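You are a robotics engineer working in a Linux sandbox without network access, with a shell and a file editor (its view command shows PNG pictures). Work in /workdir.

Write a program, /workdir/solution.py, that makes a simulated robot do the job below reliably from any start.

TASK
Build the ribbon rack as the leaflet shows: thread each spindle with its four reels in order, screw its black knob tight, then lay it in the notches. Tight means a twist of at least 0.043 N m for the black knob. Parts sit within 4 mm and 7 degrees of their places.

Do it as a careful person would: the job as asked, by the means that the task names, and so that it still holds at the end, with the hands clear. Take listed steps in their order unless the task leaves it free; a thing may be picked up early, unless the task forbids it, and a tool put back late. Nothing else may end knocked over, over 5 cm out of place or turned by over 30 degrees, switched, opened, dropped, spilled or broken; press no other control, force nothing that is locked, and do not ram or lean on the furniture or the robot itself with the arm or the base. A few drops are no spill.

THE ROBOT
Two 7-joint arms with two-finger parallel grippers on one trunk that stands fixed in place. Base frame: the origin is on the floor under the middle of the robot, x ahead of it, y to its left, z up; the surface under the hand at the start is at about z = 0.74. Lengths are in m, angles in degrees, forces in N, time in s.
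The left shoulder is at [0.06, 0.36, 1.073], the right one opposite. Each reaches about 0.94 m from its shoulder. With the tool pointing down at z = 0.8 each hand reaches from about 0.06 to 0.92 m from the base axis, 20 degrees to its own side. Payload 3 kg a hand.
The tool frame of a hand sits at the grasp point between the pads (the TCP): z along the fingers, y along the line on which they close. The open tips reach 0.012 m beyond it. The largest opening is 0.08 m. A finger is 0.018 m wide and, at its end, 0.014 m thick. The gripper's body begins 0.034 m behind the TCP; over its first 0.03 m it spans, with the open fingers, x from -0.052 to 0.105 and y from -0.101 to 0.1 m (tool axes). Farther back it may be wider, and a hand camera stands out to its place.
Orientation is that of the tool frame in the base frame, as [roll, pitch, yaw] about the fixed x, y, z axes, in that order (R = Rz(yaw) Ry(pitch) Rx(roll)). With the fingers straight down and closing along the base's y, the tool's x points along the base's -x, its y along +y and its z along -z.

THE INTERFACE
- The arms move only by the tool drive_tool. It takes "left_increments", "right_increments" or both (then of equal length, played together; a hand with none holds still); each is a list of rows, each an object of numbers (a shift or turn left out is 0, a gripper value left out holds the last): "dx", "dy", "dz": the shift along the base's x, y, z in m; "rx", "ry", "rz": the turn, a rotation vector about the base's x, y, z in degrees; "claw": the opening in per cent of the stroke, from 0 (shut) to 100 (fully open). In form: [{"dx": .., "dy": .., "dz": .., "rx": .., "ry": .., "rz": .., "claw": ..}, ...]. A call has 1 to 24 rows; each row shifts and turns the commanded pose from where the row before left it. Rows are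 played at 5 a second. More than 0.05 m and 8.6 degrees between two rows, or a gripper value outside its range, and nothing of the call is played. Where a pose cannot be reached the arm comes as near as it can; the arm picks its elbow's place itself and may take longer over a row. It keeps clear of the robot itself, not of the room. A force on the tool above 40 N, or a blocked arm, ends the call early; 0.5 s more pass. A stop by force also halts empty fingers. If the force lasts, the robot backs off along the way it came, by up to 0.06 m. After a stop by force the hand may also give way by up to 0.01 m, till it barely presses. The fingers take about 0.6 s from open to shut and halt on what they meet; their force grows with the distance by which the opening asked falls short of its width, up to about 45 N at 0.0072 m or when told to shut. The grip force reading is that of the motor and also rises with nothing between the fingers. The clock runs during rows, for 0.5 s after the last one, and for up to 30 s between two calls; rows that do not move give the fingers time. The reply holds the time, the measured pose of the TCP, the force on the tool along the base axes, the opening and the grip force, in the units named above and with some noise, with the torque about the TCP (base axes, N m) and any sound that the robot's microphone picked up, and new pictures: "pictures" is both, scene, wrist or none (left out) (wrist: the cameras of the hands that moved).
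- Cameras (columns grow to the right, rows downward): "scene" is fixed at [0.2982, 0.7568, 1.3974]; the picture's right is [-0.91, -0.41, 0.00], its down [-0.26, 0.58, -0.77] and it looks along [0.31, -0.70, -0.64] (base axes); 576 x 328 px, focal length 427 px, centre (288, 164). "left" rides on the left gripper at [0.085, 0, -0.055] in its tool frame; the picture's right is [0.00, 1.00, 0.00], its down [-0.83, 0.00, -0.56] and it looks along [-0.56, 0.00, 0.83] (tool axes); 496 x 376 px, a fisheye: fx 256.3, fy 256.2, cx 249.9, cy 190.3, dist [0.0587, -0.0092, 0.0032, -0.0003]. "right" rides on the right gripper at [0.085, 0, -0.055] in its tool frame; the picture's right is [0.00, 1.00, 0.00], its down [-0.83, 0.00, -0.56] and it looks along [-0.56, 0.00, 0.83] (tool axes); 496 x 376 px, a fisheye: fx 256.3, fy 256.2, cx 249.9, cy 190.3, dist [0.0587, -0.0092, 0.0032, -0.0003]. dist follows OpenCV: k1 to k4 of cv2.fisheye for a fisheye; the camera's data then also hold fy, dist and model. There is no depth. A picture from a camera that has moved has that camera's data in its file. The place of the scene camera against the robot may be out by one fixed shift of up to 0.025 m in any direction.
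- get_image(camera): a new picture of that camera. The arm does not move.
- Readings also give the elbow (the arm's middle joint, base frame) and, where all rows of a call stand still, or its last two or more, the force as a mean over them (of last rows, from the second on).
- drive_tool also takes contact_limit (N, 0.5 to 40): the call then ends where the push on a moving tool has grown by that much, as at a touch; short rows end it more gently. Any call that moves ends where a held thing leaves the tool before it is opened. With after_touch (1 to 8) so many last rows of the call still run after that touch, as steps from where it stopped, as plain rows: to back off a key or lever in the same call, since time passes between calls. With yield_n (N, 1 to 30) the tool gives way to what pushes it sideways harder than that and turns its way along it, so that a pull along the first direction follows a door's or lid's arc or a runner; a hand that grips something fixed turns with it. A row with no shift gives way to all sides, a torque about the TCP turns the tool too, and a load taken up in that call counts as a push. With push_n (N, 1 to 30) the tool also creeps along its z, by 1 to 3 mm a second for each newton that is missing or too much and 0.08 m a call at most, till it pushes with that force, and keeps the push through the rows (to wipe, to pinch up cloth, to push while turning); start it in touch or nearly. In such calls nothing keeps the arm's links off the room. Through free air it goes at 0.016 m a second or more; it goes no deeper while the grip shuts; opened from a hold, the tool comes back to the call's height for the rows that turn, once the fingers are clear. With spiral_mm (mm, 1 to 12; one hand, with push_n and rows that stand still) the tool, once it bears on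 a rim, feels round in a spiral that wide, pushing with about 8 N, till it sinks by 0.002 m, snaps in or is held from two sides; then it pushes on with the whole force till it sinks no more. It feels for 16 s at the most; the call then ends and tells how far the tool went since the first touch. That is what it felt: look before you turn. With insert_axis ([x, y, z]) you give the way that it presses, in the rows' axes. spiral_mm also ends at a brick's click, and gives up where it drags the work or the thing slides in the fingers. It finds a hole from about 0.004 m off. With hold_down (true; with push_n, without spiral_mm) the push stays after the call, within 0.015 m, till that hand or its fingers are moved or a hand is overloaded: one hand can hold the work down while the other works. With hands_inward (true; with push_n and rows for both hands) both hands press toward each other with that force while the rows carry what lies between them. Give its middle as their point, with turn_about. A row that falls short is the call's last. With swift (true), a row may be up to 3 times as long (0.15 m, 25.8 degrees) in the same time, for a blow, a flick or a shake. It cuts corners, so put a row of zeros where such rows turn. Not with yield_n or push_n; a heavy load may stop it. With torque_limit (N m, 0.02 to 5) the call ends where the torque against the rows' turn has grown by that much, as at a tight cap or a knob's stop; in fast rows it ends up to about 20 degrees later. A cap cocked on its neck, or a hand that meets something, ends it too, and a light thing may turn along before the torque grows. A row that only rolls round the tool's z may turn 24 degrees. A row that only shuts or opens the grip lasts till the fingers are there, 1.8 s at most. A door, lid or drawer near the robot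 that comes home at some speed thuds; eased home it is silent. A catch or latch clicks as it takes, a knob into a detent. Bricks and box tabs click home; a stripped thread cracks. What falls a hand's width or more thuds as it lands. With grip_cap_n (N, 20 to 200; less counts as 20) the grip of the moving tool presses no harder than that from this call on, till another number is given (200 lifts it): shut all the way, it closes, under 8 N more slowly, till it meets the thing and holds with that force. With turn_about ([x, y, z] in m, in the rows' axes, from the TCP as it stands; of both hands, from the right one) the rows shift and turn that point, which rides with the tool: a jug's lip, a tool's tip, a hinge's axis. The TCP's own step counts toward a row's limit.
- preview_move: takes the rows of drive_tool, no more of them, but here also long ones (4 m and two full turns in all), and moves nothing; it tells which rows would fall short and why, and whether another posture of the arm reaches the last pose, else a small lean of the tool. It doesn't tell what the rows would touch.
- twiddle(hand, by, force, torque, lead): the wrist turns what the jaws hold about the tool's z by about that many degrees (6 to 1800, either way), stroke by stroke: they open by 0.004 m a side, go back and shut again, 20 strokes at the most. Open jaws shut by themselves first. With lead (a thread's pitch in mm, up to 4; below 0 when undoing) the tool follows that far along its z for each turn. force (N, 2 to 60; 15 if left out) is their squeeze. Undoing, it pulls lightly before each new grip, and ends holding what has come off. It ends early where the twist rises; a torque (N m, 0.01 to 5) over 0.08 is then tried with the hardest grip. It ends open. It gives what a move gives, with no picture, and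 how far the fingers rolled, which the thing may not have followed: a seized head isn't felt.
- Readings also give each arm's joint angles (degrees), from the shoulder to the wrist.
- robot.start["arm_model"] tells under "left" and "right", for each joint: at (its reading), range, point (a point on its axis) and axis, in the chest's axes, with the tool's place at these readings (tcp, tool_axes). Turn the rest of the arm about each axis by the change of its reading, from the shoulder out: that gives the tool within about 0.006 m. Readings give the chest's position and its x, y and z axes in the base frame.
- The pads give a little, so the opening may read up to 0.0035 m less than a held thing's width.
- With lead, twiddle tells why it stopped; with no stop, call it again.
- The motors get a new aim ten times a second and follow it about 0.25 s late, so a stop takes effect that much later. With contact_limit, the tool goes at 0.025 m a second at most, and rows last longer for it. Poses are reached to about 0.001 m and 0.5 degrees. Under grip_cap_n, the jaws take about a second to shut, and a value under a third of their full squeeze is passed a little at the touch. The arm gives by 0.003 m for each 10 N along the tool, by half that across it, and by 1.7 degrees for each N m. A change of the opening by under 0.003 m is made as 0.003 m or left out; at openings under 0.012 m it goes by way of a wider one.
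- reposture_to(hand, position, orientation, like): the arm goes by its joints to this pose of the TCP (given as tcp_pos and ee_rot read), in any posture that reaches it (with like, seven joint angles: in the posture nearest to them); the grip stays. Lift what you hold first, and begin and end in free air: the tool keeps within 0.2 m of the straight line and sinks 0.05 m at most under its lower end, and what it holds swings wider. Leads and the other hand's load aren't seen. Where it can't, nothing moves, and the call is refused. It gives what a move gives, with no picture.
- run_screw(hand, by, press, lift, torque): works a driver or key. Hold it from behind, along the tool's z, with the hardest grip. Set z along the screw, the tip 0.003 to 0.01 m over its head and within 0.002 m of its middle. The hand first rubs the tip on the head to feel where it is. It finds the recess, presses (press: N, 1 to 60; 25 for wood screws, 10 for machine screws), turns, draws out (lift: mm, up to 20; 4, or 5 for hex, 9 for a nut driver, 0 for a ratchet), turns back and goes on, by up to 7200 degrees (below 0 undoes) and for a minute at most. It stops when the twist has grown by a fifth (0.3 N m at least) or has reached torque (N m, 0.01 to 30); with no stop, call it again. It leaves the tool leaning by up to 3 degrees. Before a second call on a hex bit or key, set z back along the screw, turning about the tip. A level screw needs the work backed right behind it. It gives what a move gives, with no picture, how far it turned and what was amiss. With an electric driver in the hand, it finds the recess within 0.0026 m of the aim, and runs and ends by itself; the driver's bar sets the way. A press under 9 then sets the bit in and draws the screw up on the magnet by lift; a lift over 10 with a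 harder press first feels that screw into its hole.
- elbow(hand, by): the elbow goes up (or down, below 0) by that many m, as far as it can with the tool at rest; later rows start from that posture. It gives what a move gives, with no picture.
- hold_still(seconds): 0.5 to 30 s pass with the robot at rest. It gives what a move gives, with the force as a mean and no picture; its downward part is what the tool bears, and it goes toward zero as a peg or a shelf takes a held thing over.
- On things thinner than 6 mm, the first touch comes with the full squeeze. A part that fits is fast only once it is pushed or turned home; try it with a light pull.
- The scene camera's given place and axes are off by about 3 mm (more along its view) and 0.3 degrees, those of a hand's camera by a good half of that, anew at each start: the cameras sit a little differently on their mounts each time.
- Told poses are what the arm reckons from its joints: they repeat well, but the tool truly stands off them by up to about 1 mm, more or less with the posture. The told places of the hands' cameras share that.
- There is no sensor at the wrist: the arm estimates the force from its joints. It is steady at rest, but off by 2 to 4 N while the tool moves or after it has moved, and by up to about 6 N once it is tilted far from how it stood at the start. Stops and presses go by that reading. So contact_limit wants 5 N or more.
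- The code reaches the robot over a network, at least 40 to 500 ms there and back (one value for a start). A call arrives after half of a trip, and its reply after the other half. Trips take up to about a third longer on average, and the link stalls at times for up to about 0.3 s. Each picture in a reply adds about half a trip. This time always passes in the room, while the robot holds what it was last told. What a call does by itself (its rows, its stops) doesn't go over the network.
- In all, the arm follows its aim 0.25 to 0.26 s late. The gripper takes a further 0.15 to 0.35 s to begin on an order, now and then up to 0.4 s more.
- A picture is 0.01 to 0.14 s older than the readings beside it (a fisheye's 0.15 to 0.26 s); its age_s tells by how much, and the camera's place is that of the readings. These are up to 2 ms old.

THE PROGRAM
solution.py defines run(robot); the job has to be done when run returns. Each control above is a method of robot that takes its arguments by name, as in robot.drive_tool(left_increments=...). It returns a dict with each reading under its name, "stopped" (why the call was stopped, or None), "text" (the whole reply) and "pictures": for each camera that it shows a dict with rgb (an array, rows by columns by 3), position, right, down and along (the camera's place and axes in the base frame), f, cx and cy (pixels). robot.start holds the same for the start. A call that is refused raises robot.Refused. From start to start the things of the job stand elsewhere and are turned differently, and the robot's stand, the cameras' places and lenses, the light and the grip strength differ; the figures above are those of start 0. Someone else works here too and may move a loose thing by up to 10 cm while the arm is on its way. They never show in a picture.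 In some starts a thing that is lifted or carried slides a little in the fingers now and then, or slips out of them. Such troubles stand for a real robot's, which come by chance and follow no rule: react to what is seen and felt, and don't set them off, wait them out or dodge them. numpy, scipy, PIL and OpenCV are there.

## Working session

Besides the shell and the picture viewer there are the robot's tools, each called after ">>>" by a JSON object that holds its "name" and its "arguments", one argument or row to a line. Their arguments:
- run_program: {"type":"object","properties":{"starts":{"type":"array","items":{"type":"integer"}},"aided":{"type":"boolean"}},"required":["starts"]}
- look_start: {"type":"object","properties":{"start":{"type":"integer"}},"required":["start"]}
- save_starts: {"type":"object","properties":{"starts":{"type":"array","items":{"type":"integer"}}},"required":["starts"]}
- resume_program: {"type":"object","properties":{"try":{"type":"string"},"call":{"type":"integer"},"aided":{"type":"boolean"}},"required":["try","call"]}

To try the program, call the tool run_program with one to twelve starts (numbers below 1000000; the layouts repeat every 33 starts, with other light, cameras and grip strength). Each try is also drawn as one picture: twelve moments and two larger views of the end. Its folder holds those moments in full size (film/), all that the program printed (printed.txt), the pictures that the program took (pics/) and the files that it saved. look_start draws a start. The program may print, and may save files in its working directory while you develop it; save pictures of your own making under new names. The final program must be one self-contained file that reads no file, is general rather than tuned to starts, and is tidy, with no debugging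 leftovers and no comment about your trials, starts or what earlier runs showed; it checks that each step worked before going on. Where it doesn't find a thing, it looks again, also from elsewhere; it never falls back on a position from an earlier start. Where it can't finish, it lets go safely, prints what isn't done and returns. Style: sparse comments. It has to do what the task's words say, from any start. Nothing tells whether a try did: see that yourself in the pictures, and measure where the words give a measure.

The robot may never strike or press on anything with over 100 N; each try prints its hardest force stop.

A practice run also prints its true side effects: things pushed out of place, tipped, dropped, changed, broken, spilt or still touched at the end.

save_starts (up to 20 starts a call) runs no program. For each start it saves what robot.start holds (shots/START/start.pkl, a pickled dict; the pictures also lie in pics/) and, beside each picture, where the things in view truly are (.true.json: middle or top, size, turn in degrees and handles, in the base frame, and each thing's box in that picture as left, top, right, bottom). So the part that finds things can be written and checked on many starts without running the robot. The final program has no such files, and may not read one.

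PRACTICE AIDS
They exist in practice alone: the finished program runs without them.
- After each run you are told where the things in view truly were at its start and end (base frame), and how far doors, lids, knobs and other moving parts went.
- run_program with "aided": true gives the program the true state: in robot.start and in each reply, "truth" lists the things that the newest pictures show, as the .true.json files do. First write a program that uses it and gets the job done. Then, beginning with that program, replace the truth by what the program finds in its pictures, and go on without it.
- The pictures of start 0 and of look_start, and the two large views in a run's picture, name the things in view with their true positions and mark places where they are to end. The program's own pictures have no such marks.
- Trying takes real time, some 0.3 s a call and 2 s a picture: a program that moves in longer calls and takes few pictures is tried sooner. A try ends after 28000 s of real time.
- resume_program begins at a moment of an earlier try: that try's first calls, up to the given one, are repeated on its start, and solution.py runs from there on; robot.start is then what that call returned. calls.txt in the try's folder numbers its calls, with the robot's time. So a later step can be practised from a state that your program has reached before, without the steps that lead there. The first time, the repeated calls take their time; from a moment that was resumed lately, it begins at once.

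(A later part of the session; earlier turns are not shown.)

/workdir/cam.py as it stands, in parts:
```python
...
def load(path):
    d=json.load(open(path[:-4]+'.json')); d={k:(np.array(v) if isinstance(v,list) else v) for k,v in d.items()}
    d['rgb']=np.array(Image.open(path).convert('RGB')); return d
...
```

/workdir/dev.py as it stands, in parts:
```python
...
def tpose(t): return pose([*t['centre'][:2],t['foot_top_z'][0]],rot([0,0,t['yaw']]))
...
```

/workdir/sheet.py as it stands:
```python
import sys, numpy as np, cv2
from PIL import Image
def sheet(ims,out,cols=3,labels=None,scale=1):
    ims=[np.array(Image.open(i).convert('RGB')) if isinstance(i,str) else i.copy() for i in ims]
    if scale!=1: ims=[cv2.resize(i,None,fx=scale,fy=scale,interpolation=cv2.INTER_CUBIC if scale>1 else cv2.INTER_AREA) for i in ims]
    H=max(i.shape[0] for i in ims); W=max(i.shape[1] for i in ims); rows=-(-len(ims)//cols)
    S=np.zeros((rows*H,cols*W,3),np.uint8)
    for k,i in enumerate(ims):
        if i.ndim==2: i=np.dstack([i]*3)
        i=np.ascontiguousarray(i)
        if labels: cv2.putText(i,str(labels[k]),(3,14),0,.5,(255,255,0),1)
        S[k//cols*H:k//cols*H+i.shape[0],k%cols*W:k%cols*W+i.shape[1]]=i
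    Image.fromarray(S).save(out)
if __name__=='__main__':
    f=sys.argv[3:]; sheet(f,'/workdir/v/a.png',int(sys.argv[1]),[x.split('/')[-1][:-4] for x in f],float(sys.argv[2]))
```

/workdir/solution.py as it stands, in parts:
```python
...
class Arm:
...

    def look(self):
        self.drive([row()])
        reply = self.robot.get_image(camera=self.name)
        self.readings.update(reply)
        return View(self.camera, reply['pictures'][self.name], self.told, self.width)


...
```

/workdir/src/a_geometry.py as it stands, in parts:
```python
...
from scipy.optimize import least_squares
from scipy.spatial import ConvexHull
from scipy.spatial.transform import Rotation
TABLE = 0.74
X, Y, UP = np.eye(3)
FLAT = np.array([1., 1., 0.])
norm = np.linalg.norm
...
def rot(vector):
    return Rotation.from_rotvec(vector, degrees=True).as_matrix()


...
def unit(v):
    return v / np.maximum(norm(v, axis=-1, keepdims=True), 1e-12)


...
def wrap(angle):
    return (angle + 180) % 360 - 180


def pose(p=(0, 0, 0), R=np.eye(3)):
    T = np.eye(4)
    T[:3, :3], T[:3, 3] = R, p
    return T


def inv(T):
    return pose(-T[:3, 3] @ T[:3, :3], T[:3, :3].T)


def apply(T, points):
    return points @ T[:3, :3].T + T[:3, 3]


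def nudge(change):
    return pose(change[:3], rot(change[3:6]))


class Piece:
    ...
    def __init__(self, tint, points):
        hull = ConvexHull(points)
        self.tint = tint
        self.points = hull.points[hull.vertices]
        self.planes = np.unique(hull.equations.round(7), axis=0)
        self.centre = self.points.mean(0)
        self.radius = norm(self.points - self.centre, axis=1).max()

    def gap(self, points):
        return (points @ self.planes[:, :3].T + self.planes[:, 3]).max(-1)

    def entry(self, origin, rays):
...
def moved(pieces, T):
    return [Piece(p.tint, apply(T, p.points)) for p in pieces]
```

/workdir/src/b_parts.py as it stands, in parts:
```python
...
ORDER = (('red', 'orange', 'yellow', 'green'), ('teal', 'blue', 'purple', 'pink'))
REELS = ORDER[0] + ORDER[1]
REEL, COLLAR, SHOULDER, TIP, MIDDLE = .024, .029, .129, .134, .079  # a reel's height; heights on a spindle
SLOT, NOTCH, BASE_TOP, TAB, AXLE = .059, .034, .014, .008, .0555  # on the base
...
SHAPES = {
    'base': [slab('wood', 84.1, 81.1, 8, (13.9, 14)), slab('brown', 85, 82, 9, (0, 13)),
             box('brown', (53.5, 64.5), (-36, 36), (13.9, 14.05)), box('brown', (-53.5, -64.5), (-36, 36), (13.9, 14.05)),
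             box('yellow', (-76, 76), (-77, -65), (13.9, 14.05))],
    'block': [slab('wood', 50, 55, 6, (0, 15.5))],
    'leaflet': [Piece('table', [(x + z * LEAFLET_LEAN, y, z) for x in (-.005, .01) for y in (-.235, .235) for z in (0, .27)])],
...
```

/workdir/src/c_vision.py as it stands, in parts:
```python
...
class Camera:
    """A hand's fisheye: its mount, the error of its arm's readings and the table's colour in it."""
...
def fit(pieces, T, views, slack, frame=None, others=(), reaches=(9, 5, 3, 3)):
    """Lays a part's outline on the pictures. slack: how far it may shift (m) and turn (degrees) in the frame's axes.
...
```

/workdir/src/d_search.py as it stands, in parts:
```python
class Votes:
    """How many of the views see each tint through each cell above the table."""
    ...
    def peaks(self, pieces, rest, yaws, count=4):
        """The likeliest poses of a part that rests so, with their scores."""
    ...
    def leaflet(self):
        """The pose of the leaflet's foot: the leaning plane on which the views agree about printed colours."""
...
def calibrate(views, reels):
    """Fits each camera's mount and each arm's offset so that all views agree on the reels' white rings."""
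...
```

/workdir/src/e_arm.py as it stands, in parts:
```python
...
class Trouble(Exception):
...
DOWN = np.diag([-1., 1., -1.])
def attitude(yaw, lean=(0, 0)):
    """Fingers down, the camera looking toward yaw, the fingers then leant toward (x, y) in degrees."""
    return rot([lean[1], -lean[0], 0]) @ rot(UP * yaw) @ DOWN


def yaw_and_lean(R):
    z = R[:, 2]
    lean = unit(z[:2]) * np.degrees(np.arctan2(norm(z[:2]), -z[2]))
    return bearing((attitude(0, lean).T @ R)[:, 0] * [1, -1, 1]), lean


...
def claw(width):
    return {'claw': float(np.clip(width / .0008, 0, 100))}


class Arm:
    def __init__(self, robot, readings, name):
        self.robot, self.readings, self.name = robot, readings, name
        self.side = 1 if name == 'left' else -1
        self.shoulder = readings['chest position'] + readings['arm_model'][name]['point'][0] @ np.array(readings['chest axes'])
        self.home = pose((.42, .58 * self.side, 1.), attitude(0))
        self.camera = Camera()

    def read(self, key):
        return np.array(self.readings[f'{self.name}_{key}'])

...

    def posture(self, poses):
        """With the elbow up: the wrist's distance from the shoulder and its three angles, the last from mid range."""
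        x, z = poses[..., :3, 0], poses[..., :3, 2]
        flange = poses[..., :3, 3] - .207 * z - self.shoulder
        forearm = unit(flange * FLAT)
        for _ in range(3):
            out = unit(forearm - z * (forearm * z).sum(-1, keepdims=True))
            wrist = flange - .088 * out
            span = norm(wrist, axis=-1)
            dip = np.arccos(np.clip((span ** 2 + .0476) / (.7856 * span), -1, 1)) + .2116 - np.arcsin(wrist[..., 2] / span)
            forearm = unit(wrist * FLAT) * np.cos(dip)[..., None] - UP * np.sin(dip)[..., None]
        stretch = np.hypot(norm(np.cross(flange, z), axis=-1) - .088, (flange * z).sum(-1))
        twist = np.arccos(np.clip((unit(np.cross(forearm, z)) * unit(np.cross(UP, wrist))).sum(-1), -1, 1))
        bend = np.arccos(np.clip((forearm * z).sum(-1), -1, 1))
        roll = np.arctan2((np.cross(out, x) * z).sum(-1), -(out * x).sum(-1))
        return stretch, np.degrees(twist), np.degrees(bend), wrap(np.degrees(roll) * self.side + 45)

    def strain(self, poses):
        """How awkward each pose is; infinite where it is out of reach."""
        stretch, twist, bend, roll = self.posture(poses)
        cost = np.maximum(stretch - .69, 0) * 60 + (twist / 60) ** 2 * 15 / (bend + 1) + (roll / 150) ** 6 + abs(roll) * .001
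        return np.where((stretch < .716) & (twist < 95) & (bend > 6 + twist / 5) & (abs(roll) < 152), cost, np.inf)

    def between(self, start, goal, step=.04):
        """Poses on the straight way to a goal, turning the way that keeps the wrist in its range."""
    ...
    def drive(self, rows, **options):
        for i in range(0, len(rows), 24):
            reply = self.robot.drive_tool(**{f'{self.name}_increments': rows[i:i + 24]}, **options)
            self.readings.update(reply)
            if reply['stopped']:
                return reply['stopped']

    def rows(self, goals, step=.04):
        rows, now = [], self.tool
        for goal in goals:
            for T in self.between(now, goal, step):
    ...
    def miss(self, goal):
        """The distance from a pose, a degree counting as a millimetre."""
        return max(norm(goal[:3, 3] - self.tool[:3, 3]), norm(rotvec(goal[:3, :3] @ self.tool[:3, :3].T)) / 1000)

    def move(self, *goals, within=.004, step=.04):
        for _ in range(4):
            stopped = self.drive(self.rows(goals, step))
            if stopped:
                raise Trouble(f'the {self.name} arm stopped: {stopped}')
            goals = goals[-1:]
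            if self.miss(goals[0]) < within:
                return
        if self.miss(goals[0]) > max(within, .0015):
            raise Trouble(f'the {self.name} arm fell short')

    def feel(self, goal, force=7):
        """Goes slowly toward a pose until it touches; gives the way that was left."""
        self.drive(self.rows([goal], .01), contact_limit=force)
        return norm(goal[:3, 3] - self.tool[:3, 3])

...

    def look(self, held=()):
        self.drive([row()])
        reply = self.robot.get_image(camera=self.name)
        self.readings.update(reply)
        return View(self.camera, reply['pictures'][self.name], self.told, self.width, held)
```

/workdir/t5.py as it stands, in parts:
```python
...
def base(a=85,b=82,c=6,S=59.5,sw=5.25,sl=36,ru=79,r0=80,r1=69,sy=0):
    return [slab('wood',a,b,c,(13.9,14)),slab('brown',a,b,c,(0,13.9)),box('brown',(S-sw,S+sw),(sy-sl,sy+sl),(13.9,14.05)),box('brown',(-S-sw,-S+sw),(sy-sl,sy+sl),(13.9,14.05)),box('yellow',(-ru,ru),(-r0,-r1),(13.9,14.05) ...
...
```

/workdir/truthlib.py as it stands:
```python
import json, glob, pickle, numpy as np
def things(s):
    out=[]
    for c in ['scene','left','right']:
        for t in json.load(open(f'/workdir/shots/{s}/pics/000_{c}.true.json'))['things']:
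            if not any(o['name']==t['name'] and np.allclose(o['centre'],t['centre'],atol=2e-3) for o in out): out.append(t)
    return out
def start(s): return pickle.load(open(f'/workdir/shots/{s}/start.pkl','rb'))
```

```bash
cd /workdir; python3 - <<'E'
s=open('src/e_arm.py').read()
a=s.index('    def posture'); b=s.index('    def strain')
s=s[:a]+'''    def links(self, poses):
        """With the elbow up: the wrist's middle from the shoulder, the forearm's axis and the way from wrist to flange."""
        z = poses[..., :3, 2]
        flange = poses[..., :3, 3] - .207 * z - self.shoulder
        forearm = unit(flange * FLAT)
        for _ in range(3):
            out = unit(forearm - z * (forearm * z).sum(-1, keepdims=True))
            wrist = flange - .088 * out
            span = norm(wrist, axis=-1)
            dip = np.arccos(np.clip((span ** 2 + .0476) / (.7856 * span), -1, 1)) + .2116 - np.arcsin(wrist[..., 2] / span)
            forearm = unit(wrist * FLAT) * np.cos(dip)[..., None] - UP * np.sin(dip)[..., None]
        return wrist, forearm, out

    def posture(self, poses):
        """How far the arm is stretched, and the wrist's three angles, the last from mid range."""
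        x, z = poses[..., :3, 0], poses[..., :3, 2]
        wrist, forearm, out = self.links(poses)
        twist = np.arccos(np.clip((unit(np.cross(forearm, z)) * unit(np.cross(UP, wrist))).sum(-1), -1, 1))
        bend = np.arccos(np.clip((forearm * z).sum(-1), -1, 1))
        roll = np.arctan2((np.cross(out, x) * z).sum(-1), -(out * x).sum(-1))
        return norm(wrist, axis=-1), np.degrees(twist), np.degrees(bend), wrap(np.degrees(roll) * self.side + 45)

'''+s[b:]
s=s.replace("        self.camera = Camera()\n","        self.camera = Camera()\n        self.load = self.grasp = None  # the thing held, and its pose in the tool's frame\n")
s=s.replace('''            self.readings.update(reply)
            if reply['stopped']:
''','''            self.readings.update(reply)
            if self.load:
                self.load.T = self.tool @ self.grasp
                if self.width < self.load.girth - .004:
                    raise Trouble(f'the {self.load.name} slipped out')
            if reply['stopped']:
''')
s=s.replace('''    def look(self, held=()):
''','''    def look(self):
''').replace("self.told, self.width, held)","self.told, self.width, [self.load.body] if self.load else [])")
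s=s.replace('''    def move(self, *goals, within=.004, step=.04):
        for _ in range(4):
            stopped = self.drive(self.rows(goals, step))
''','''    def move(self, *goals, within=.004, step=.04, width=None):
        for _ in range(4):
            rows = self.rows(goals, step)
            rows[-1].update(claw(width) if width else {})
            stopped = self.drive(rows)
''')
open('src/e_arm.py','w').write(s)
s=open('src/a_geometry.py').read()
s=s.replace('''def nudge(change):''','''def raised(T, by):
    return pose(UP * by) @ T


def apart(A, B):
    return norm(A[:3, 3] - B[:3, 3])


def nudge(change):''')
s=s.replace('''        self.radius = norm(self.points - self.centre, axis=1).max()

    def gap(self, points):
        return (points @ self.planes[:, :3].T + self.planes[:, 3]).max(-1)
''','''        self.radius = norm(self.points - self.centre, axis=1).max()
        a, b = hull.points[hull.simplices], hull.points[np.roll(hull.simplices, 1, 1)]
        cloud = np.linspace(a, b, int(self.radius / .004) + 2).reshape(-1, 3)
        self.cloud = cloud[np.unique(np.rint(cloud / min(.007 + self.radius / 20, .02)), axis=0, return_index=True)[1]]
''')
open('src/a_geometry.py','w').write(s)
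E
cat > src/f_plan.py <<'E'


# ---------------------------------------------------------------- things and plans

def grip_at(height, angle, turn=0, shift=0):
    """A tool pose in a part's frame: on its axis, the fingers swung by angle from the top about their closing line."""
    return pose(R=rot(UP * turn)) @ pose((shift, 0, height), rot(Y * angle) @ DOWN)


ANGLES = (0, 10, -10, 20, -20, 30, 38, 45, -35, -45, -55)
ROUND = np.array([pose(R=rot(UP * a)) for a in range(0, 360, 10)])
SIDE_GRIPS = [grip_at(COLLAR + 2 * REEL, 90, shift=.006) @ pose(R=rot(UP * a)) for a in (0, 180)]
TOP_GRIP = grip_at(SHOULDER + .027, 0)


class Thing:
    def __init__(self, kind, T):
        self.kind, self.T = kind, T
        self.name = kind + ' reel' * (kind in REELS)
        self.core, self.extras = SHAPES[kind], []
        self.loose, self.lost = kind not in ('base', 'block', 'leaflet'), False
        self.turns, self.tilts = ROUND, [0]  # the poses that look alike, and the ways it can rest
        if kind == 'cheek':
            self.girth, self.turns, self.tilts = .009, ROUND[::18], [90]
            self.grips = [grip_at(.058, a, 90, s) for a in ANGLES[:6] for s in (0, .014, -.014)]
        elif kind == 'spindle':
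            self.girth, self.tilts = .01, [0, 96.3]
            self.grips = [grip_at(.11, a) for a in ANGLES]
        elif kind == 'knob':
            self.girth, self.tilts = .029, [0, 90, 180]
            self.grips = [grip_at(.025, a) for a in ANGLES]
        elif kind in REELS:
            self.girth, self.tilts = .049, [0, 90]
            self.turns = np.vstack([ROUND, pose(UP * REEL, rot(Y * 180)) @ ROUND])
            self.grips = [grip_at(.02, a) for a in ANGLES]

    @property
    def body(self):
        return self.core + self.extras, self.T

    @property
    def cloud(self):
        return apply(self.T, np.vstack([p.cloud for p in self.core + self.extras]))

    @property
    def opening(self):
        return self.girth + .021

    @property
    def upright(self):
        return abs(self.T[2, 2]) > .97

    def resting(self, tilt):
        T = pose(R=rot(Y * tilt))
        corners = apply(T, np.vstack([p.points for p in self.core + self.extras]))
        return pose(UP * (TABLE - corners[:, 2].min()) - (corners.min(0) + corners.max(0)) * FLAT / 2) @ T


# boxes round the hand by their corners, for y > 0; the first two ride with the finger
HAND = np.array([[(-10.5, 0, -5), (10.5, 15, 12)], [(-10.5, 0, -34), (10.5, 27, -5)], [(-24, 0, -50), (24, 102, -34)],
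                 [(-33, 0, -110), (33, 102, -50)], [(-54, 0, -110), (0, 21, -42)], [(30, 0, -110), (113, 18, -44)],
                 [(-55, 0, -260), (55, 55, -110)]]) / 1000


def room(arm, poses, width, points):
    """The gap between the hand, with its wrist and its load, and the points or the table, at each pose."""
    boxes = HAND.copy()
    boxes[:2, :, 1] += width / 2
    corners = np.array([(x, s * y, z) for b in boxes for x in b[:, 0] for y in b[:, 1] for z in b[:, 2] for s in (1, -1)])
    gap = (poses[:, 2, :3] @ corners.T).min(1) + poses[:, 2, 3] - TABLE + .01
    if arm.load:
        cloud = apply(inv(arm.tool), arm.load.cloud)
        boxes = np.vstack([boxes, [[cloud.min(0) * [1, 0, 1], cloud.max(0)]]])
    wrist, forearm, _ = arm.links(poses)
    for k, T in enumerate(poses):
        near = points[norm(points - T[:3, 3], axis=1) < .17 + .25 * norm(T[:2, 2])]
        if len(near):
            local = apply(inv(T), near)[:, None]
            local[..., 1] = abs(local[..., 1])
            outside = np.maximum(np.maximum(boxes[:, 0] - local, local - boxes[:, 1]), 0)
            limb = arm.shoulder + wrist[k] - forearm[k] * np.array([0, .08, .16])[:, None]
            gap[k] = min(gap[k], (outside ** 2).sum(-1).min() ** .5, norm(near[:, None] - limb, axis=-1).min() - .075)
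    return gap


def cheapest(arm, poses, width, points, bound=np.inf):
    """The cost and index of the best pose for the hand to come down to."""
    lean = np.degrees(np.arccos(np.clip(-poses[:, 2, 2], -1, 1)))
    costs = np.where(lean < 57, arm.strain(poses) + (lean / 25) ** 2 + lean / 50, np.inf)
    best = bound, None
    for k in np.argsort(costs):
        if costs[k] >= best[0]:
            break
        way = np.array([raised(poses[k], h) for h in ((0, .025, .05, .08) if lean[k] > 5 else (0,))])
        gap = room(arm, way, width, points).min()
        if gap > .005:
            best = min(best, (costs[k] + (max(.025 - gap, 0) / .01) ** 2, k), key=lambda b: b[0])
    return best if best[1] is not None else (np.inf, None)
E
cat > src/g_job.py <<'E'


# ---------------------------------------------------------------- the job

# hand poses for looking over the table, for the left arm: x, y, z, yaw, forward lean
SURVEY = ((.55, .42, 1.02, 0, 0), (.72, .40, 1., 0, 0), (.70, .12, 1., 0, 0), (.66, -.06, .96, -80, 0),
          (.62, .04, .97, -170, 22), (.56, -.04, .96, 50, 0), (.55, .14, 1.02, 0, 0))
ON_TABLE = (.006, .006, 0, 0, 0, 0)
FOUND = .5


class Unfinished(Exception):
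    pass


class Handling:
    """Finding, lifting and putting down."""

    def __init__(self, robot):
        self.robot, readings = robot, dict(robot.start)
        self.arms = [Arm(robot, readings, name) for name in ('left', 'right')]
        self.things = []

    def all(self, *kinds):
        return [t for t in self.things if t.kind in kinds]

    def obstacles(self, *but):
        held = [arm.load for arm in self.arms]
        return np.vstack([np.empty((0, 3))] + [t.cloud for t in self.things if not (t in but or t in held or t.lost)])

    def around(self, thing):
        return [t.body for t in self.things if t is not thing and t.kind != 'leaflet' and not t.lost and apart(t.T, thing.T) < .3]

    # ---- moving

    def travel(self, arm, goal, width=None, alone=True):
        """Up, across as low as is safe, and down."""
        for other in self.arms:
            if alone and other is not arm:
                self.park(other)
        start, points = arm.tool, self.obstacles()
        for z in np.arange(max(start[2, 3], goal[2, 3]), 1.15, .012):
            first, last = raised(start, z - start[2, 3]), raised(goal, z - goal[2, 3])
            way = np.array([first] + arm.between(first, last, .02))
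            if room(arm, way, arm.width, points).min() > .018:
                break
        arm.move(*[T for T, before in ((first, start), (last, first)) if apart(T, before) > .003 or T is last], width=width)
        if apart(last, goal) > .001:
            arm.move(goal)

    def park(self, arm):
        if arm.miss(arm.home) > .02:
            self.travel(arm, arm.home, alone=False)
            arm.lift_elbow()

    # ---- seeing

    def see(self, thing, views, slack=None, T=None):
        """Corrects a resting thing's pose from pictures; tells whether it was there."""
        turning = not thing.upright or thing.kind in ('base', 'block', 'cheek')
        slack = slack or (*ON_TABLE[:5], 4 * turning)
        T, quality, _ = fit(thing.body[0], thing.T if T is None else T, views, slack, others=self.around(thing))
        if quality > FOUND:
            thing.T = T
        return quality > FOUND

    def survey(self):
        views = []
        for arm in self.arms:
            for x, y, z, yaw, lean in SURVEY:
                self.travel(arm, pose((x, y * arm.side, z), attitude(yaw * arm.side, (lean, 0))), .08)
                views.append(arm.look())
        return views

    def search(self, thing, views, votes, rests):
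        """Looks for a lost thing where the votes suggest it; tells whether it was found."""
        best = FOUND, None
        twins = [t for t in self.all(thing.kind) if t is not thing and not t.lost]
        for rest in rests:
            plain = abs(rest[2, 2]) > .99 and thing.kind not in ('base', 'block', 'cheek')
            for score, T in votes.peaks(thing.body[0], rest, np.arange(0, 1 if plain else 360, 6)):
                thing.T = T
                T, quality, _ = fit(*thing.body, views, (*ON_TABLE[:5], 0 if plain else 4), others=self.around(thing))
                if quality > best[0] and all(apart(T, t.T) > .02 for t in twins):
                    best = quality, T
        thing.lost = best[1] is None
        if not thing.lost:
            thing.T = best[1]
        return not thing.lost

    def take_stock(self):
        views = []
        for kind in ('base', 'block', 'spindle', 'spindle', *REELS, 'knob', 'knob'):
            self.things.append(Thing(kind, pose(UP * TABLE)))
            self.things[-1].lost = True
        block, stands = self.all('block')[0], [pose((x, 0, .0078)) for x in (-.027, .027)]
        block.extras = [p for T in stands for p in moved(SHAPES['cheek'], T)]
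        for _ in range(2):
            views += self.survey()
            votes = Votes(views)
            if all([self.search(t, views, votes, [pose(UP * TABLE)]) for t in self.things if t.lost]):
                break
        else:
            raise Unfinished('not found: ' + ', '.join(t.name for t in self.things if t.lost))
        calibrate(views, [(*t.body, self.around(t)) for t in self.all(*REELS)])
        for thing in self.things:
            self.see(thing, views)
        block.extras = []
        self.things += [Thing('cheek', block.T @ T) for T in stands] + [Thing('leaflet', votes.leaflet())]

    # ---- lifting and putting down

    def plan(self, thing, goal, without=()):
        """The cheapest (cost, arm, grip) that takes a thing from where it is to a goal pose."""
        best, points = (np.inf, None, None), self.obstacles(thing, *without)
        for grip in thing.grips:
            for arm in self.arms:
                options = thing.turns @ grip
                cost, k = cheapest(arm, thing.T @ options, thing.opening, points, best[0])
                if k is not None and goal is not None:
                    cost += cheapest(arm, goal @ options, thing.opening, points, best[0] - cost)[0]
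                cost += .3 * (arm.miss(arm.home) < .02) + 20 * norm(grip[:2, 3])
                if cost < best[0]:
                    best = cost, arm, options[k]
        return best

    def pick(self, arm, thing, grip):
        before = thing.T
        rise = max(thing.cloud[:, 2].max() + .032 - (thing.T @ grip)[2, 3], .035)
        self.travel(arm, raised(thing.T @ grip, rise), thing.opening)
        if not self.see(thing, [arm.look()]) or apart(thing.T, before) > .008:
            raise Trouble(f'the {thing.name} is not where it was')
        tool = thing.T @ grip
        if arm.feel(tool, 10) > .004:
            raise Trouble(f'the fingers met something beside the {thing.name}')
        arm.move(tool, within=.0006)
        arm.grip(0)
        if abs(arm.width - thing.girth) > .003 or not self.see(thing, [arm.look()]):
            arm.grip(thing.opening)
            raise Trouble(f'the {thing.name} is not between the fingers')
        arm.load, arm.grasp = thing, inv(arm.tool) @ thing.T

    def check_grasp(self, arm, view):
        """Measures how the load now sits in the fingers."""
        thing, best = arm.load, (FOUND, None)
        for drop in (0, .005, .01, .016):
            T, quality, _ = fit(thing.core, raised(thing.T, -drop), [view], (.003, .0005, .004, .3, 2, .5), view.tool,
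                                [(thing.extras, raised(thing.T, -drop))])
            if quality > best[0] + .03:
                best = quality, T
            if best[0] > .8:
                break
        if best[1] is None:
            raise Trouble(f'the {thing.name} has moved in the fingers')
        if apart(best[1], thing.T) > .0012:
            arm.grasp = inv(view.tool) @ best[1]
            thing.T = best[1]

    def bring(self, arm, target, seat, above):
        """Carries the load to a shift above its seat on a target and measures both; gives the tool pose that seats it."""
        thing = arm.load
        frame = target.T if target else pose()
        _, k = cheapest(arm, frame @ seat @ thing.turns @ inv(arm.grasp), thing.opening, self.obstacles(target))
        if k is None:
            raise Trouble(f'no way to put the {thing.name} in place')
        seat = seat @ thing.turns[k]
        self.travel(arm, pose(above) @ frame @ seat @ inv(arm.grasp))
        view = arm.look()
        self.check_grasp(arm, view)
        if target and (not self.see(target, [view]) or apart(target.T, frame) > .008):
            raise Trouble(f'the {target.name} is not where it was')
        return (target.T if target else frame) @ seat @ inv(arm.grasp)

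    def lower(self, arm, tool, start, beyond=0.):
        """Lowers the load from a height until it rests, or to the tool pose if it is not to touch."""
        arm.move(raised(tool, start), within=.0004, step=.02)
        arm.feel(raised(tool, -beyond))
        if arm.tool[2, 3] - tool[2, 3] > .003:
            arm.move(raised(tool, start))
            raise Trouble(f'the {arm.load.name} caught on its way down')

    def let_go(self, arm, rise, opening=None):
        """Opens and draws back; gives a view of what was left."""
        thing, arm.load = arm.load, None
        arm.grip(opening or thing.opening)
        back = arm.tool @ pose(-UP * .02)
        arm.move(back, raised(back, rise - .02), step=.02)
        return arm.look()

    def spots(self, thing, shared, away=None):
        """Free places on the table, the best first; shared: both hands reach them."""
        grid = np.stack(np.meshgrid(np.arange(.52, .84, .01), np.arange(-.5, .55, .01), 0), -1).reshape(-1, 3)
        grid = np.vstack([grid, thing.T[:3, 3] * FLAT]) if thing.upright else grid
        reach = np.array([norm((grid - arm.shoulder) * FLAT, axis=1) for arm in self.arms])
        reach = reach.max(0) if shared else reach.min(0)
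        cost = np.where(reach < .775, (np.maximum(.62 - grid[:, 0], 0) / .06) ** 2 + np.maximum(reach - .75, 0) * 20, np.inf)
        for other in self.things:
            if other is not thing and not other.lost:
                cloud = other.cloud
                gap = cKDTree(cloud * FLAT).query(grid)[0]
                wanted = .15 if other is away else .1 if cloud[:, 2].max() > TABLE + .05 else .07 if other.loose else .04
                cost += np.where(gap > .035, (np.maximum(wanted - gap, 0) / .025) ** 2, np.inf)
        cost += norm(grid - thing.T[:3, 3] * FLAT, axis=1)
        cost[-1] -= 1.5 * thing.upright
        found = []
        for k in np.argsort(cost):
            if np.isfinite(cost[k]) and len(found) < 6 and all(norm(grid[k] - T[:3, 3] * FLAT) > .04 for T in found):
                found.append(pose(grid[k] + UP * TABLE))
        return found

    def set_down(self, arm, spot):
        thing = arm.load
        self.lower(arm, self.bring(arm, None, spot, UP * .03), .008, .002)
        view = self.let_go(arm, max(thing.cloud[:, 2].max() + .035 - arm.tool[2, 3], .04))
        if not self.see(thing, [view], T=spot):
            raise Trouble(f'the {thing.name} does not stand')

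    def shift(self, thing, shared, away=None):
        """Stands a thing on a free place, unless it is on one."""
        for spot in self.spots(thing, shared, away):
            if thing.upright and apart(spot, thing.T) < .004:
                return
            _, arm, grip = self.plan(thing, spot)
            if arm:
                self.pick(arm, thing, grip)
                return self.set_down(arm, spot)
        raise Trouble(f'no free place for the {thing.name}')

    def fetch(self, thing, goal):
        """Lifts a thing with the hand that can take it to a goal, after clearing the way or passing it across."""
        for arm in self.arms:
            if arm.load is thing:
                return arm
        for _ in range(4):
            cost, arm, grip = self.plan(thing, goal)
            if arm:
                self.pick(arm, thing, grip)
                return arm
            near = sorted((t for t in self.things if t.loose and not t.extras and t is not thing and t.kind != 'cheek'),
                          key=lambda t: min(apart(t.T, thing.T), apart(t.T, goal)) - .08 * (t.kind == 'spindle'))[:4]
            blocker = next((t for aim in (goal, None) for t in near
                            if self.plan(thing, aim, [t])[1] and not self.plan(thing, aim)[1]), None)
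            if blocker:
                self.shift(blocker, False, thing)
            else:
                self.shift(thing, True)
        raise Trouble(f'no way to lift the {thing.name}')
E
sed -i 's/from scipy.spatial import ConvexHull/from scipy.spatial import ConvexHull, cKDTree/' src/a_geometry.py
cat > t9.py <<'E'
from dev import *
from truthlib import things, start
def cheek_seat(s): return pose((s*SLOT,0,BASE_TOP-TAB))
def lay_seat(i): return pose((-MIDDLE,(2*i-1)*NOTCH,AXLE),rot(Y*90))
class R: pass
class Sim(Handling):
    def pick(self,arm,thing,grip):
        T=thing.T@grip; y,l=yaw_and_lean(T[:3,:3]); self.cur=(arm,thing,grip)
        gap=room(arm,T[None],thing.opening,self.obstacles(thing))[0]
        self.log.append(f'{thing.kind[:4]}{arm.name[0].upper()}'+(f'/{norm(l):.0f}°' if norm(l)>1 else '')+(f'({gap*1e3:.0f})' if gap<.012 else ''))
    def set_down(self,arm,spot): self.cur[1].T=spot; self.log.append('>%.2f,%.2f'%tuple(spot[:2,3]))
rng=np.random.default_rng(int(sys.argv[1]))
for s in range(int(sys.argv[2]),33,2):
    r=R(); r.start=start(s); J=Sim(r); J.log=[]; t0=time.time()
    TT=[t for t in things(s) if kind(t) in SHAPES and kind(t) not in('leaflet','block')]
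    J.things=[Thing(kind(t),tpose(t)) for t in TT]
    if len(J.things)!=15: print(s,'only',len(J.things))
    ck=J.all('cheek'); J.things.append(Thing('block',pose((ck[0].T[:3,3]+ck[1].T[:3,3])*FLAT/2+UP*TABLE,ck[0].T[:3,:3])))
    for _ in range(99):
        lf=Thing('leaflet',pose((.9+rng.uniform(-.01,.015),rng.uniform(-.07,.17),TABLE),rot(UP*rng.uniform(-13,13))))
        if cKDTree(lf.cloud*FLAT).query(J.obstacles()*FLAT)[0].min()>.01: break
    J.things.append(lf); base=J.all('base')[0]
    def safe(f,*a):
        try: f(*a)
        except Trouble as e: J.log.append('!!'+str(e))
    for sg in (1,-1):
        goal=base.T@cheek_seat(sg); c=min(J.all('cheek'),key=lambda c:J.plan(c,goal)[0])
        safe(J.fetch,c,goal); J.things.remove(c); base.extras+=moved(c.core,cheek_seat(sg))
    for i in (0,1):
        J.log.append('|')
        sp=min(J.all('spindle'),key=lambda t:apart(t.T,J.spots(t,True)[0])); safe(J.shift,sp,True)
        for k,n in enumerate(ORDER[i]):
            for c in J.all(n):
                safe(J.fetch,c,raised(sp.T,max(COLLAR+k*REEL+.002,.085))); J.things.remove(c); sp.extras+=moved(c.core,pose(UP*(COLLAR+k*REEL)))
        goal=raised(sp.T,TIP)
        if J.all('knob'):
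            c=min(J.all('knob'),key=lambda c:J.plan(c,goal)[0]); safe(J.fetch,c,goal); J.things.remove(c)
        J.things.remove(sp)
        J.log.append('lay '+','.join('%.1f'%cheapest(a,base.T@lay_seat(i)@ROUND@g,.054,J.obstacles(base))[0] for a in J.arms for g in SIDE_GRIPS))
        base.extras+=moved(sp.body[0],lay_seat(i))
    print(s,'%.0fs'%(time.time()-t0),' '.join(J.log),flush=True)
E
python3 t9.py 0 0 > o1.txt 2>&1 & python3 t9.py 0 1 > o2.txt 2>&1; wait; sort -n o1.txt o2.txt
```

```text
0 10s cheeL(7) cheeL | spinL >0.66,-0.03 redR oranR/10° yellL greeL/10° knobL lay 0.3,0.1,0.4,0.3 | spinL >0.67,0.04 tealR blueR purpL/10° pinkR knobL lay 0.3,0.1,1.8,1.6
1 9s cheeL(7) cheeL | spinL/10° >0.59,-0.07 redR oranR yellL/10° greeR/10° knobL lay 0.1,0.2,0.1,0.2 | spinL/10° >0.69,-0.04 tealR blueL purpR pinkR knobL lay 0.1,0.2,0.1,0.2
2 7s cheeL(8) cheeL | redR/20° oranL yellR greeL knobL lay 0.0,inf,inf,0.0 | spinL >0.64,-0.11 tealR blueR purpR pinkL knobL lay 0.0,inf,inf,0.0
3 10s cheeL(8) spinL >0.76,0.09 cheeL | spinL >0.71,-0.06 redR oranR yellR/10° greeR knobL lay 0.4,0.1,0.1,0.2 | spinL >0.61,-0.15 tealR blueR purpL/10° pinkR/10° !!no free place for the knob lay 0.5,0.1,0.4,0.5
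4 8s cheeL(7) cheeL | spinR >0.63,-0.08 redL oranR yellR greeL/10° knobL lay inf,0.0,0.0,inf | spinL >0.64,-0.03 tealR blueR purpL pinkL knobL lay inf,0.0,1.3,inf
5 7s cheeL(7) cheeL | spinL >0.54,0.24 redR oranR yellR greeR knobL lay 0.1,0.3,0.1,0.2 | spinL >0.59,-0.18 tealR blueL/20° purpR/10° pinkR knobL lay 0.1,0.2,0.1,0.2
6 8s cheeL(7) cheeL | redR oranR yellR greeR/10° knobL lay inf,0.0,0.0,inf | spinL >0.59,0.17 tealR blueR purpR pinkR knobR lay inf,0.0,0.0,inf
7 10s cheeL(7) cheeL | spinL >0.61,-0.15 redR oranL yellR greeL/10° knobL lay 0.1,0.6,4.2,3.4 | spinL >0.64,0.01 tealR blueL purpL pinkL knobL lay 0.1,0.6,2.3,1.3
8 13s cheeL(7) cheeL | spinL/10° >0.58,-0.18 redR oranR yellR greeL knobL lay inf,0.0,0.0,3.6 | spinL >0.62,-0.10 tealR/10° blueR purpR pinkR knobL lay inf,0.0,0.4,5.1
9 11s cheeL(8) cheeL | redR oranR yellR greeR knobL lay 1.5,0.0,0.9,4.8 | spinL >0.62,-0.04 tealR/20° blueL !!no free place for the purple reel pinkR knobL lay 1.5,0.0,3.4,8.2
10 10s cheeL(7) cheeL | spinL/10° >0.70,-0.06 redR oranR yellR/10° greeL knobL lay 2.2,0.0,0.4,7.1 | spinL >0.62,-0.05 tealR/10° blueR purpR pinkR knobL lay 1.6,0.0,2.9,5.0
11 12s cheeL(7) cheeL | spinR >0.65,-0.11 redR oranR yellR greeR knobR/10° lay 3.3,0.0,0.0,3.6 | spinL >0.62,-0.08 tealR blueL purpR pinkL/20° knobR/10° lay inf,0.0,1.1,5.1
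12 9s cheeL(8) cheeL | spinL/10° >0.62,-0.14 redR oranR yellR/20° greeR knobR lay 1.5,0.0,0.0,4.3 | spinL >0.62,-0.08 tealR blueR purpR pinkL knobL/10° lay 1.2,0.0,0.4,4.7
13 9s cheeL(8) cheeL | spinL >0.62,-0.13 redL(11) oranL/10° yellR/20° greeR knobL lay 0.0,1.5,3.4,0.4 | spinL >0.62,-0.13 tealR/10° blueR purpR/10° pinkL/10° knobL lay 0.0,1.5,3.3,0.0
14 16s cheeL(8) cheeL | spinL >0.66,0.03 redR oranR/10° yellR greeR knobR lay 3.2,0.0,0.4,inf | spinL >0.65,0.02 tealR blueL purpR pinkL knobL lay 2.3,0.0,2.9,8.3
15 11s cheeL(8) cheeL | spinL/10° >0.61,-0.18 redL oranR yellR greeR knobL lay 2.2,0.6,0.0,5.5 | spinL >0.58,-0.18 tealR blueL purpL pinkL knobL lay 1.6,0.0,0.0,3.6
16 9s cheeL(7) cheeL | spinL >0.58,-0.05 redR oranL/10° yellL/10° greeL/30°(12) knobL lay 2.5,0.0,0.0,2.6 | spinL >0.62,-0.08 tealR blueR purpR/10° pinkR knobL lay 3.6,0.0,1.1,inf
17 12s cheeL(7) cheeL | spinR >0.55,-0.24 redR oranR yellR/10° greeR knobR lay inf,0.0,0.0,inf | tealR/10° blueR purpR pinkL/20° knobL/10°(12) lay inf,0.0,0.0,inf
18 15s cheeR(7) cheeL | spinL >0.59,0.17 redR oranR yellR greeR knobL lay 3.7,0.0,0.0,inf | spinR >0.60,-0.16 tealL blueL purpR pinkL knobL lay 5.2,0.4,0.4,inf
19 14s cheeL/10°(8) cheeL | redR oranR yellR/30°(10) greeL knobL lay 0.6,0.5,4.3,3.6 | spinL >0.59,0.17 tealR blueR purpR pinkR/10° knobR lay 0.2,0.1,inf,inf
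20 8s cheeL(8) cheeL/10° | spinL >0.73,0.00 redR oranR yellL greeL/20°(6) knobL lay 1.2,0.0,0.7,3.4 | spinL >0.73,0.00 tealL blueR/20°(6) purpL pinkR knobL lay 1.1,0.0,3.2,5.2
21 11s cheeL(8) cheeL | spinL >0.70,-0.07 redR oranR yellR greeR knobL lay 2.2,0.0,0.0,3.5 | spinL >0.62,-0.08 tealR blueR purpL/10° pinkR/10° knobR/10° lay 1.6,0.0,1.0,4.9
22 12s cheeL(7) cheeL | spinL >0.52,-0.12 redR oranR yellR greeL/30° knobL lay inf,0.0,0.0,inf | spinL >0.57,0.22 tealR blueR purpL pinkR knobR/10°(10) lay inf,0.0,0.0,inf
23 12s cheeL(7) cheeL >0.64,-0.09 cheeR/10° | spinR >0.64,0.12 redR/10° oranR yellL greeR knobL lay 3.3,5.1,2.7,2.1 | spinL >0.63,0.13 tealR blueL purpR pinkR knobL/10° lay 1.0,3.0,1.0,0.4
24 14s cheeL(8) cheeL | spinR >0.62,0.15 redR oranR yellL/10° greeR knobL lay 0.1,0.3,0.1,0.2 | spinL >0.63,0.16 tealR blueR purpR pinkR knobR/10°(10) lay 0.1,0.2,0.1,0.2
25 13s cheeL(7) cheeL/20° | spinL >0.60,-0.10 redR oranL yellR greeL knobL lay 2.2,0.0,0.4,4.9 | spinL >0.71,-0.02 tealR blueL purpR pinkL knobL/10° lay 1.6,0.0,2.3,5.0
26 12s cheeL(8) cheeL | spinL/10° >0.61,-0.17 redR/10° oranR yellR/10° greeL knobL lay 0.1,0.5,0.5,0.5 | spinL >0.60,-0.18 tealR blueL/10° purpR pinkL knobL lay 0.1,0.4,0.1,0.1
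27 10s cheeL(7) cheeL | spinL >0.61,0.01 redR oranR/20° yellL/20° greeL knobL lay 0.2,0.1,2.3,2.0 | spinL >0.61,0.01 tealR blueL purpR pinkL knobL lay 0.3,0.1,5.6,5.1
28 8s cheeR/30°(5) cheeL | spinL >0.61,-0.18 redR oranR yellL/20° greeR knobL lay 0.1,0.4,0.1,0.1 | spinL >0.59,-0.19 tealR blueR/10° purpR pinkR knobL lay 0.1,0.3,0.1,0.1
29 7s cheeL(7) cheeL | spinL >0.56,0.23 redL oranR yellL greeL knobL lay 0.0,2.2,1.2,0.4 | spinL >0.62,-0.11 tealR/20° blueL purpR pinkR knobR lay 0.0,2.0,0.9,0.0
30 11s cheeL(8) cheeL | spinL/10° >0.67,-0.10 redR oranR yellL/10° greeR knobL lay 0.2,0.1,0.2,0.1 | spinL >0.66,-0.09 tealR blueR purpL/10°(10) pinkR/10° knobL lay 0.2,0.1,0.2,0.1
31 10s cheeL(7) cheeL | spinL >0.57,0.17 redR/20° oranR yellR !!no free place for the green reel knobL lay inf,0.0,0.0,inf | spinL >0.58,0.18 tealR blueR purpR pinkR knobL lay inf,0.0,0.8,inf
32 6s cheeL(8) cheeL | spinL >0.58,0.16 redR oranL yellR greeL/10° knobR lay inf,0.0,0.0,inf | spinL >0.60,0.17 tealR blueR/20° purpR pinkR/10° knobL lay inf,0.0,0.0,inf
```

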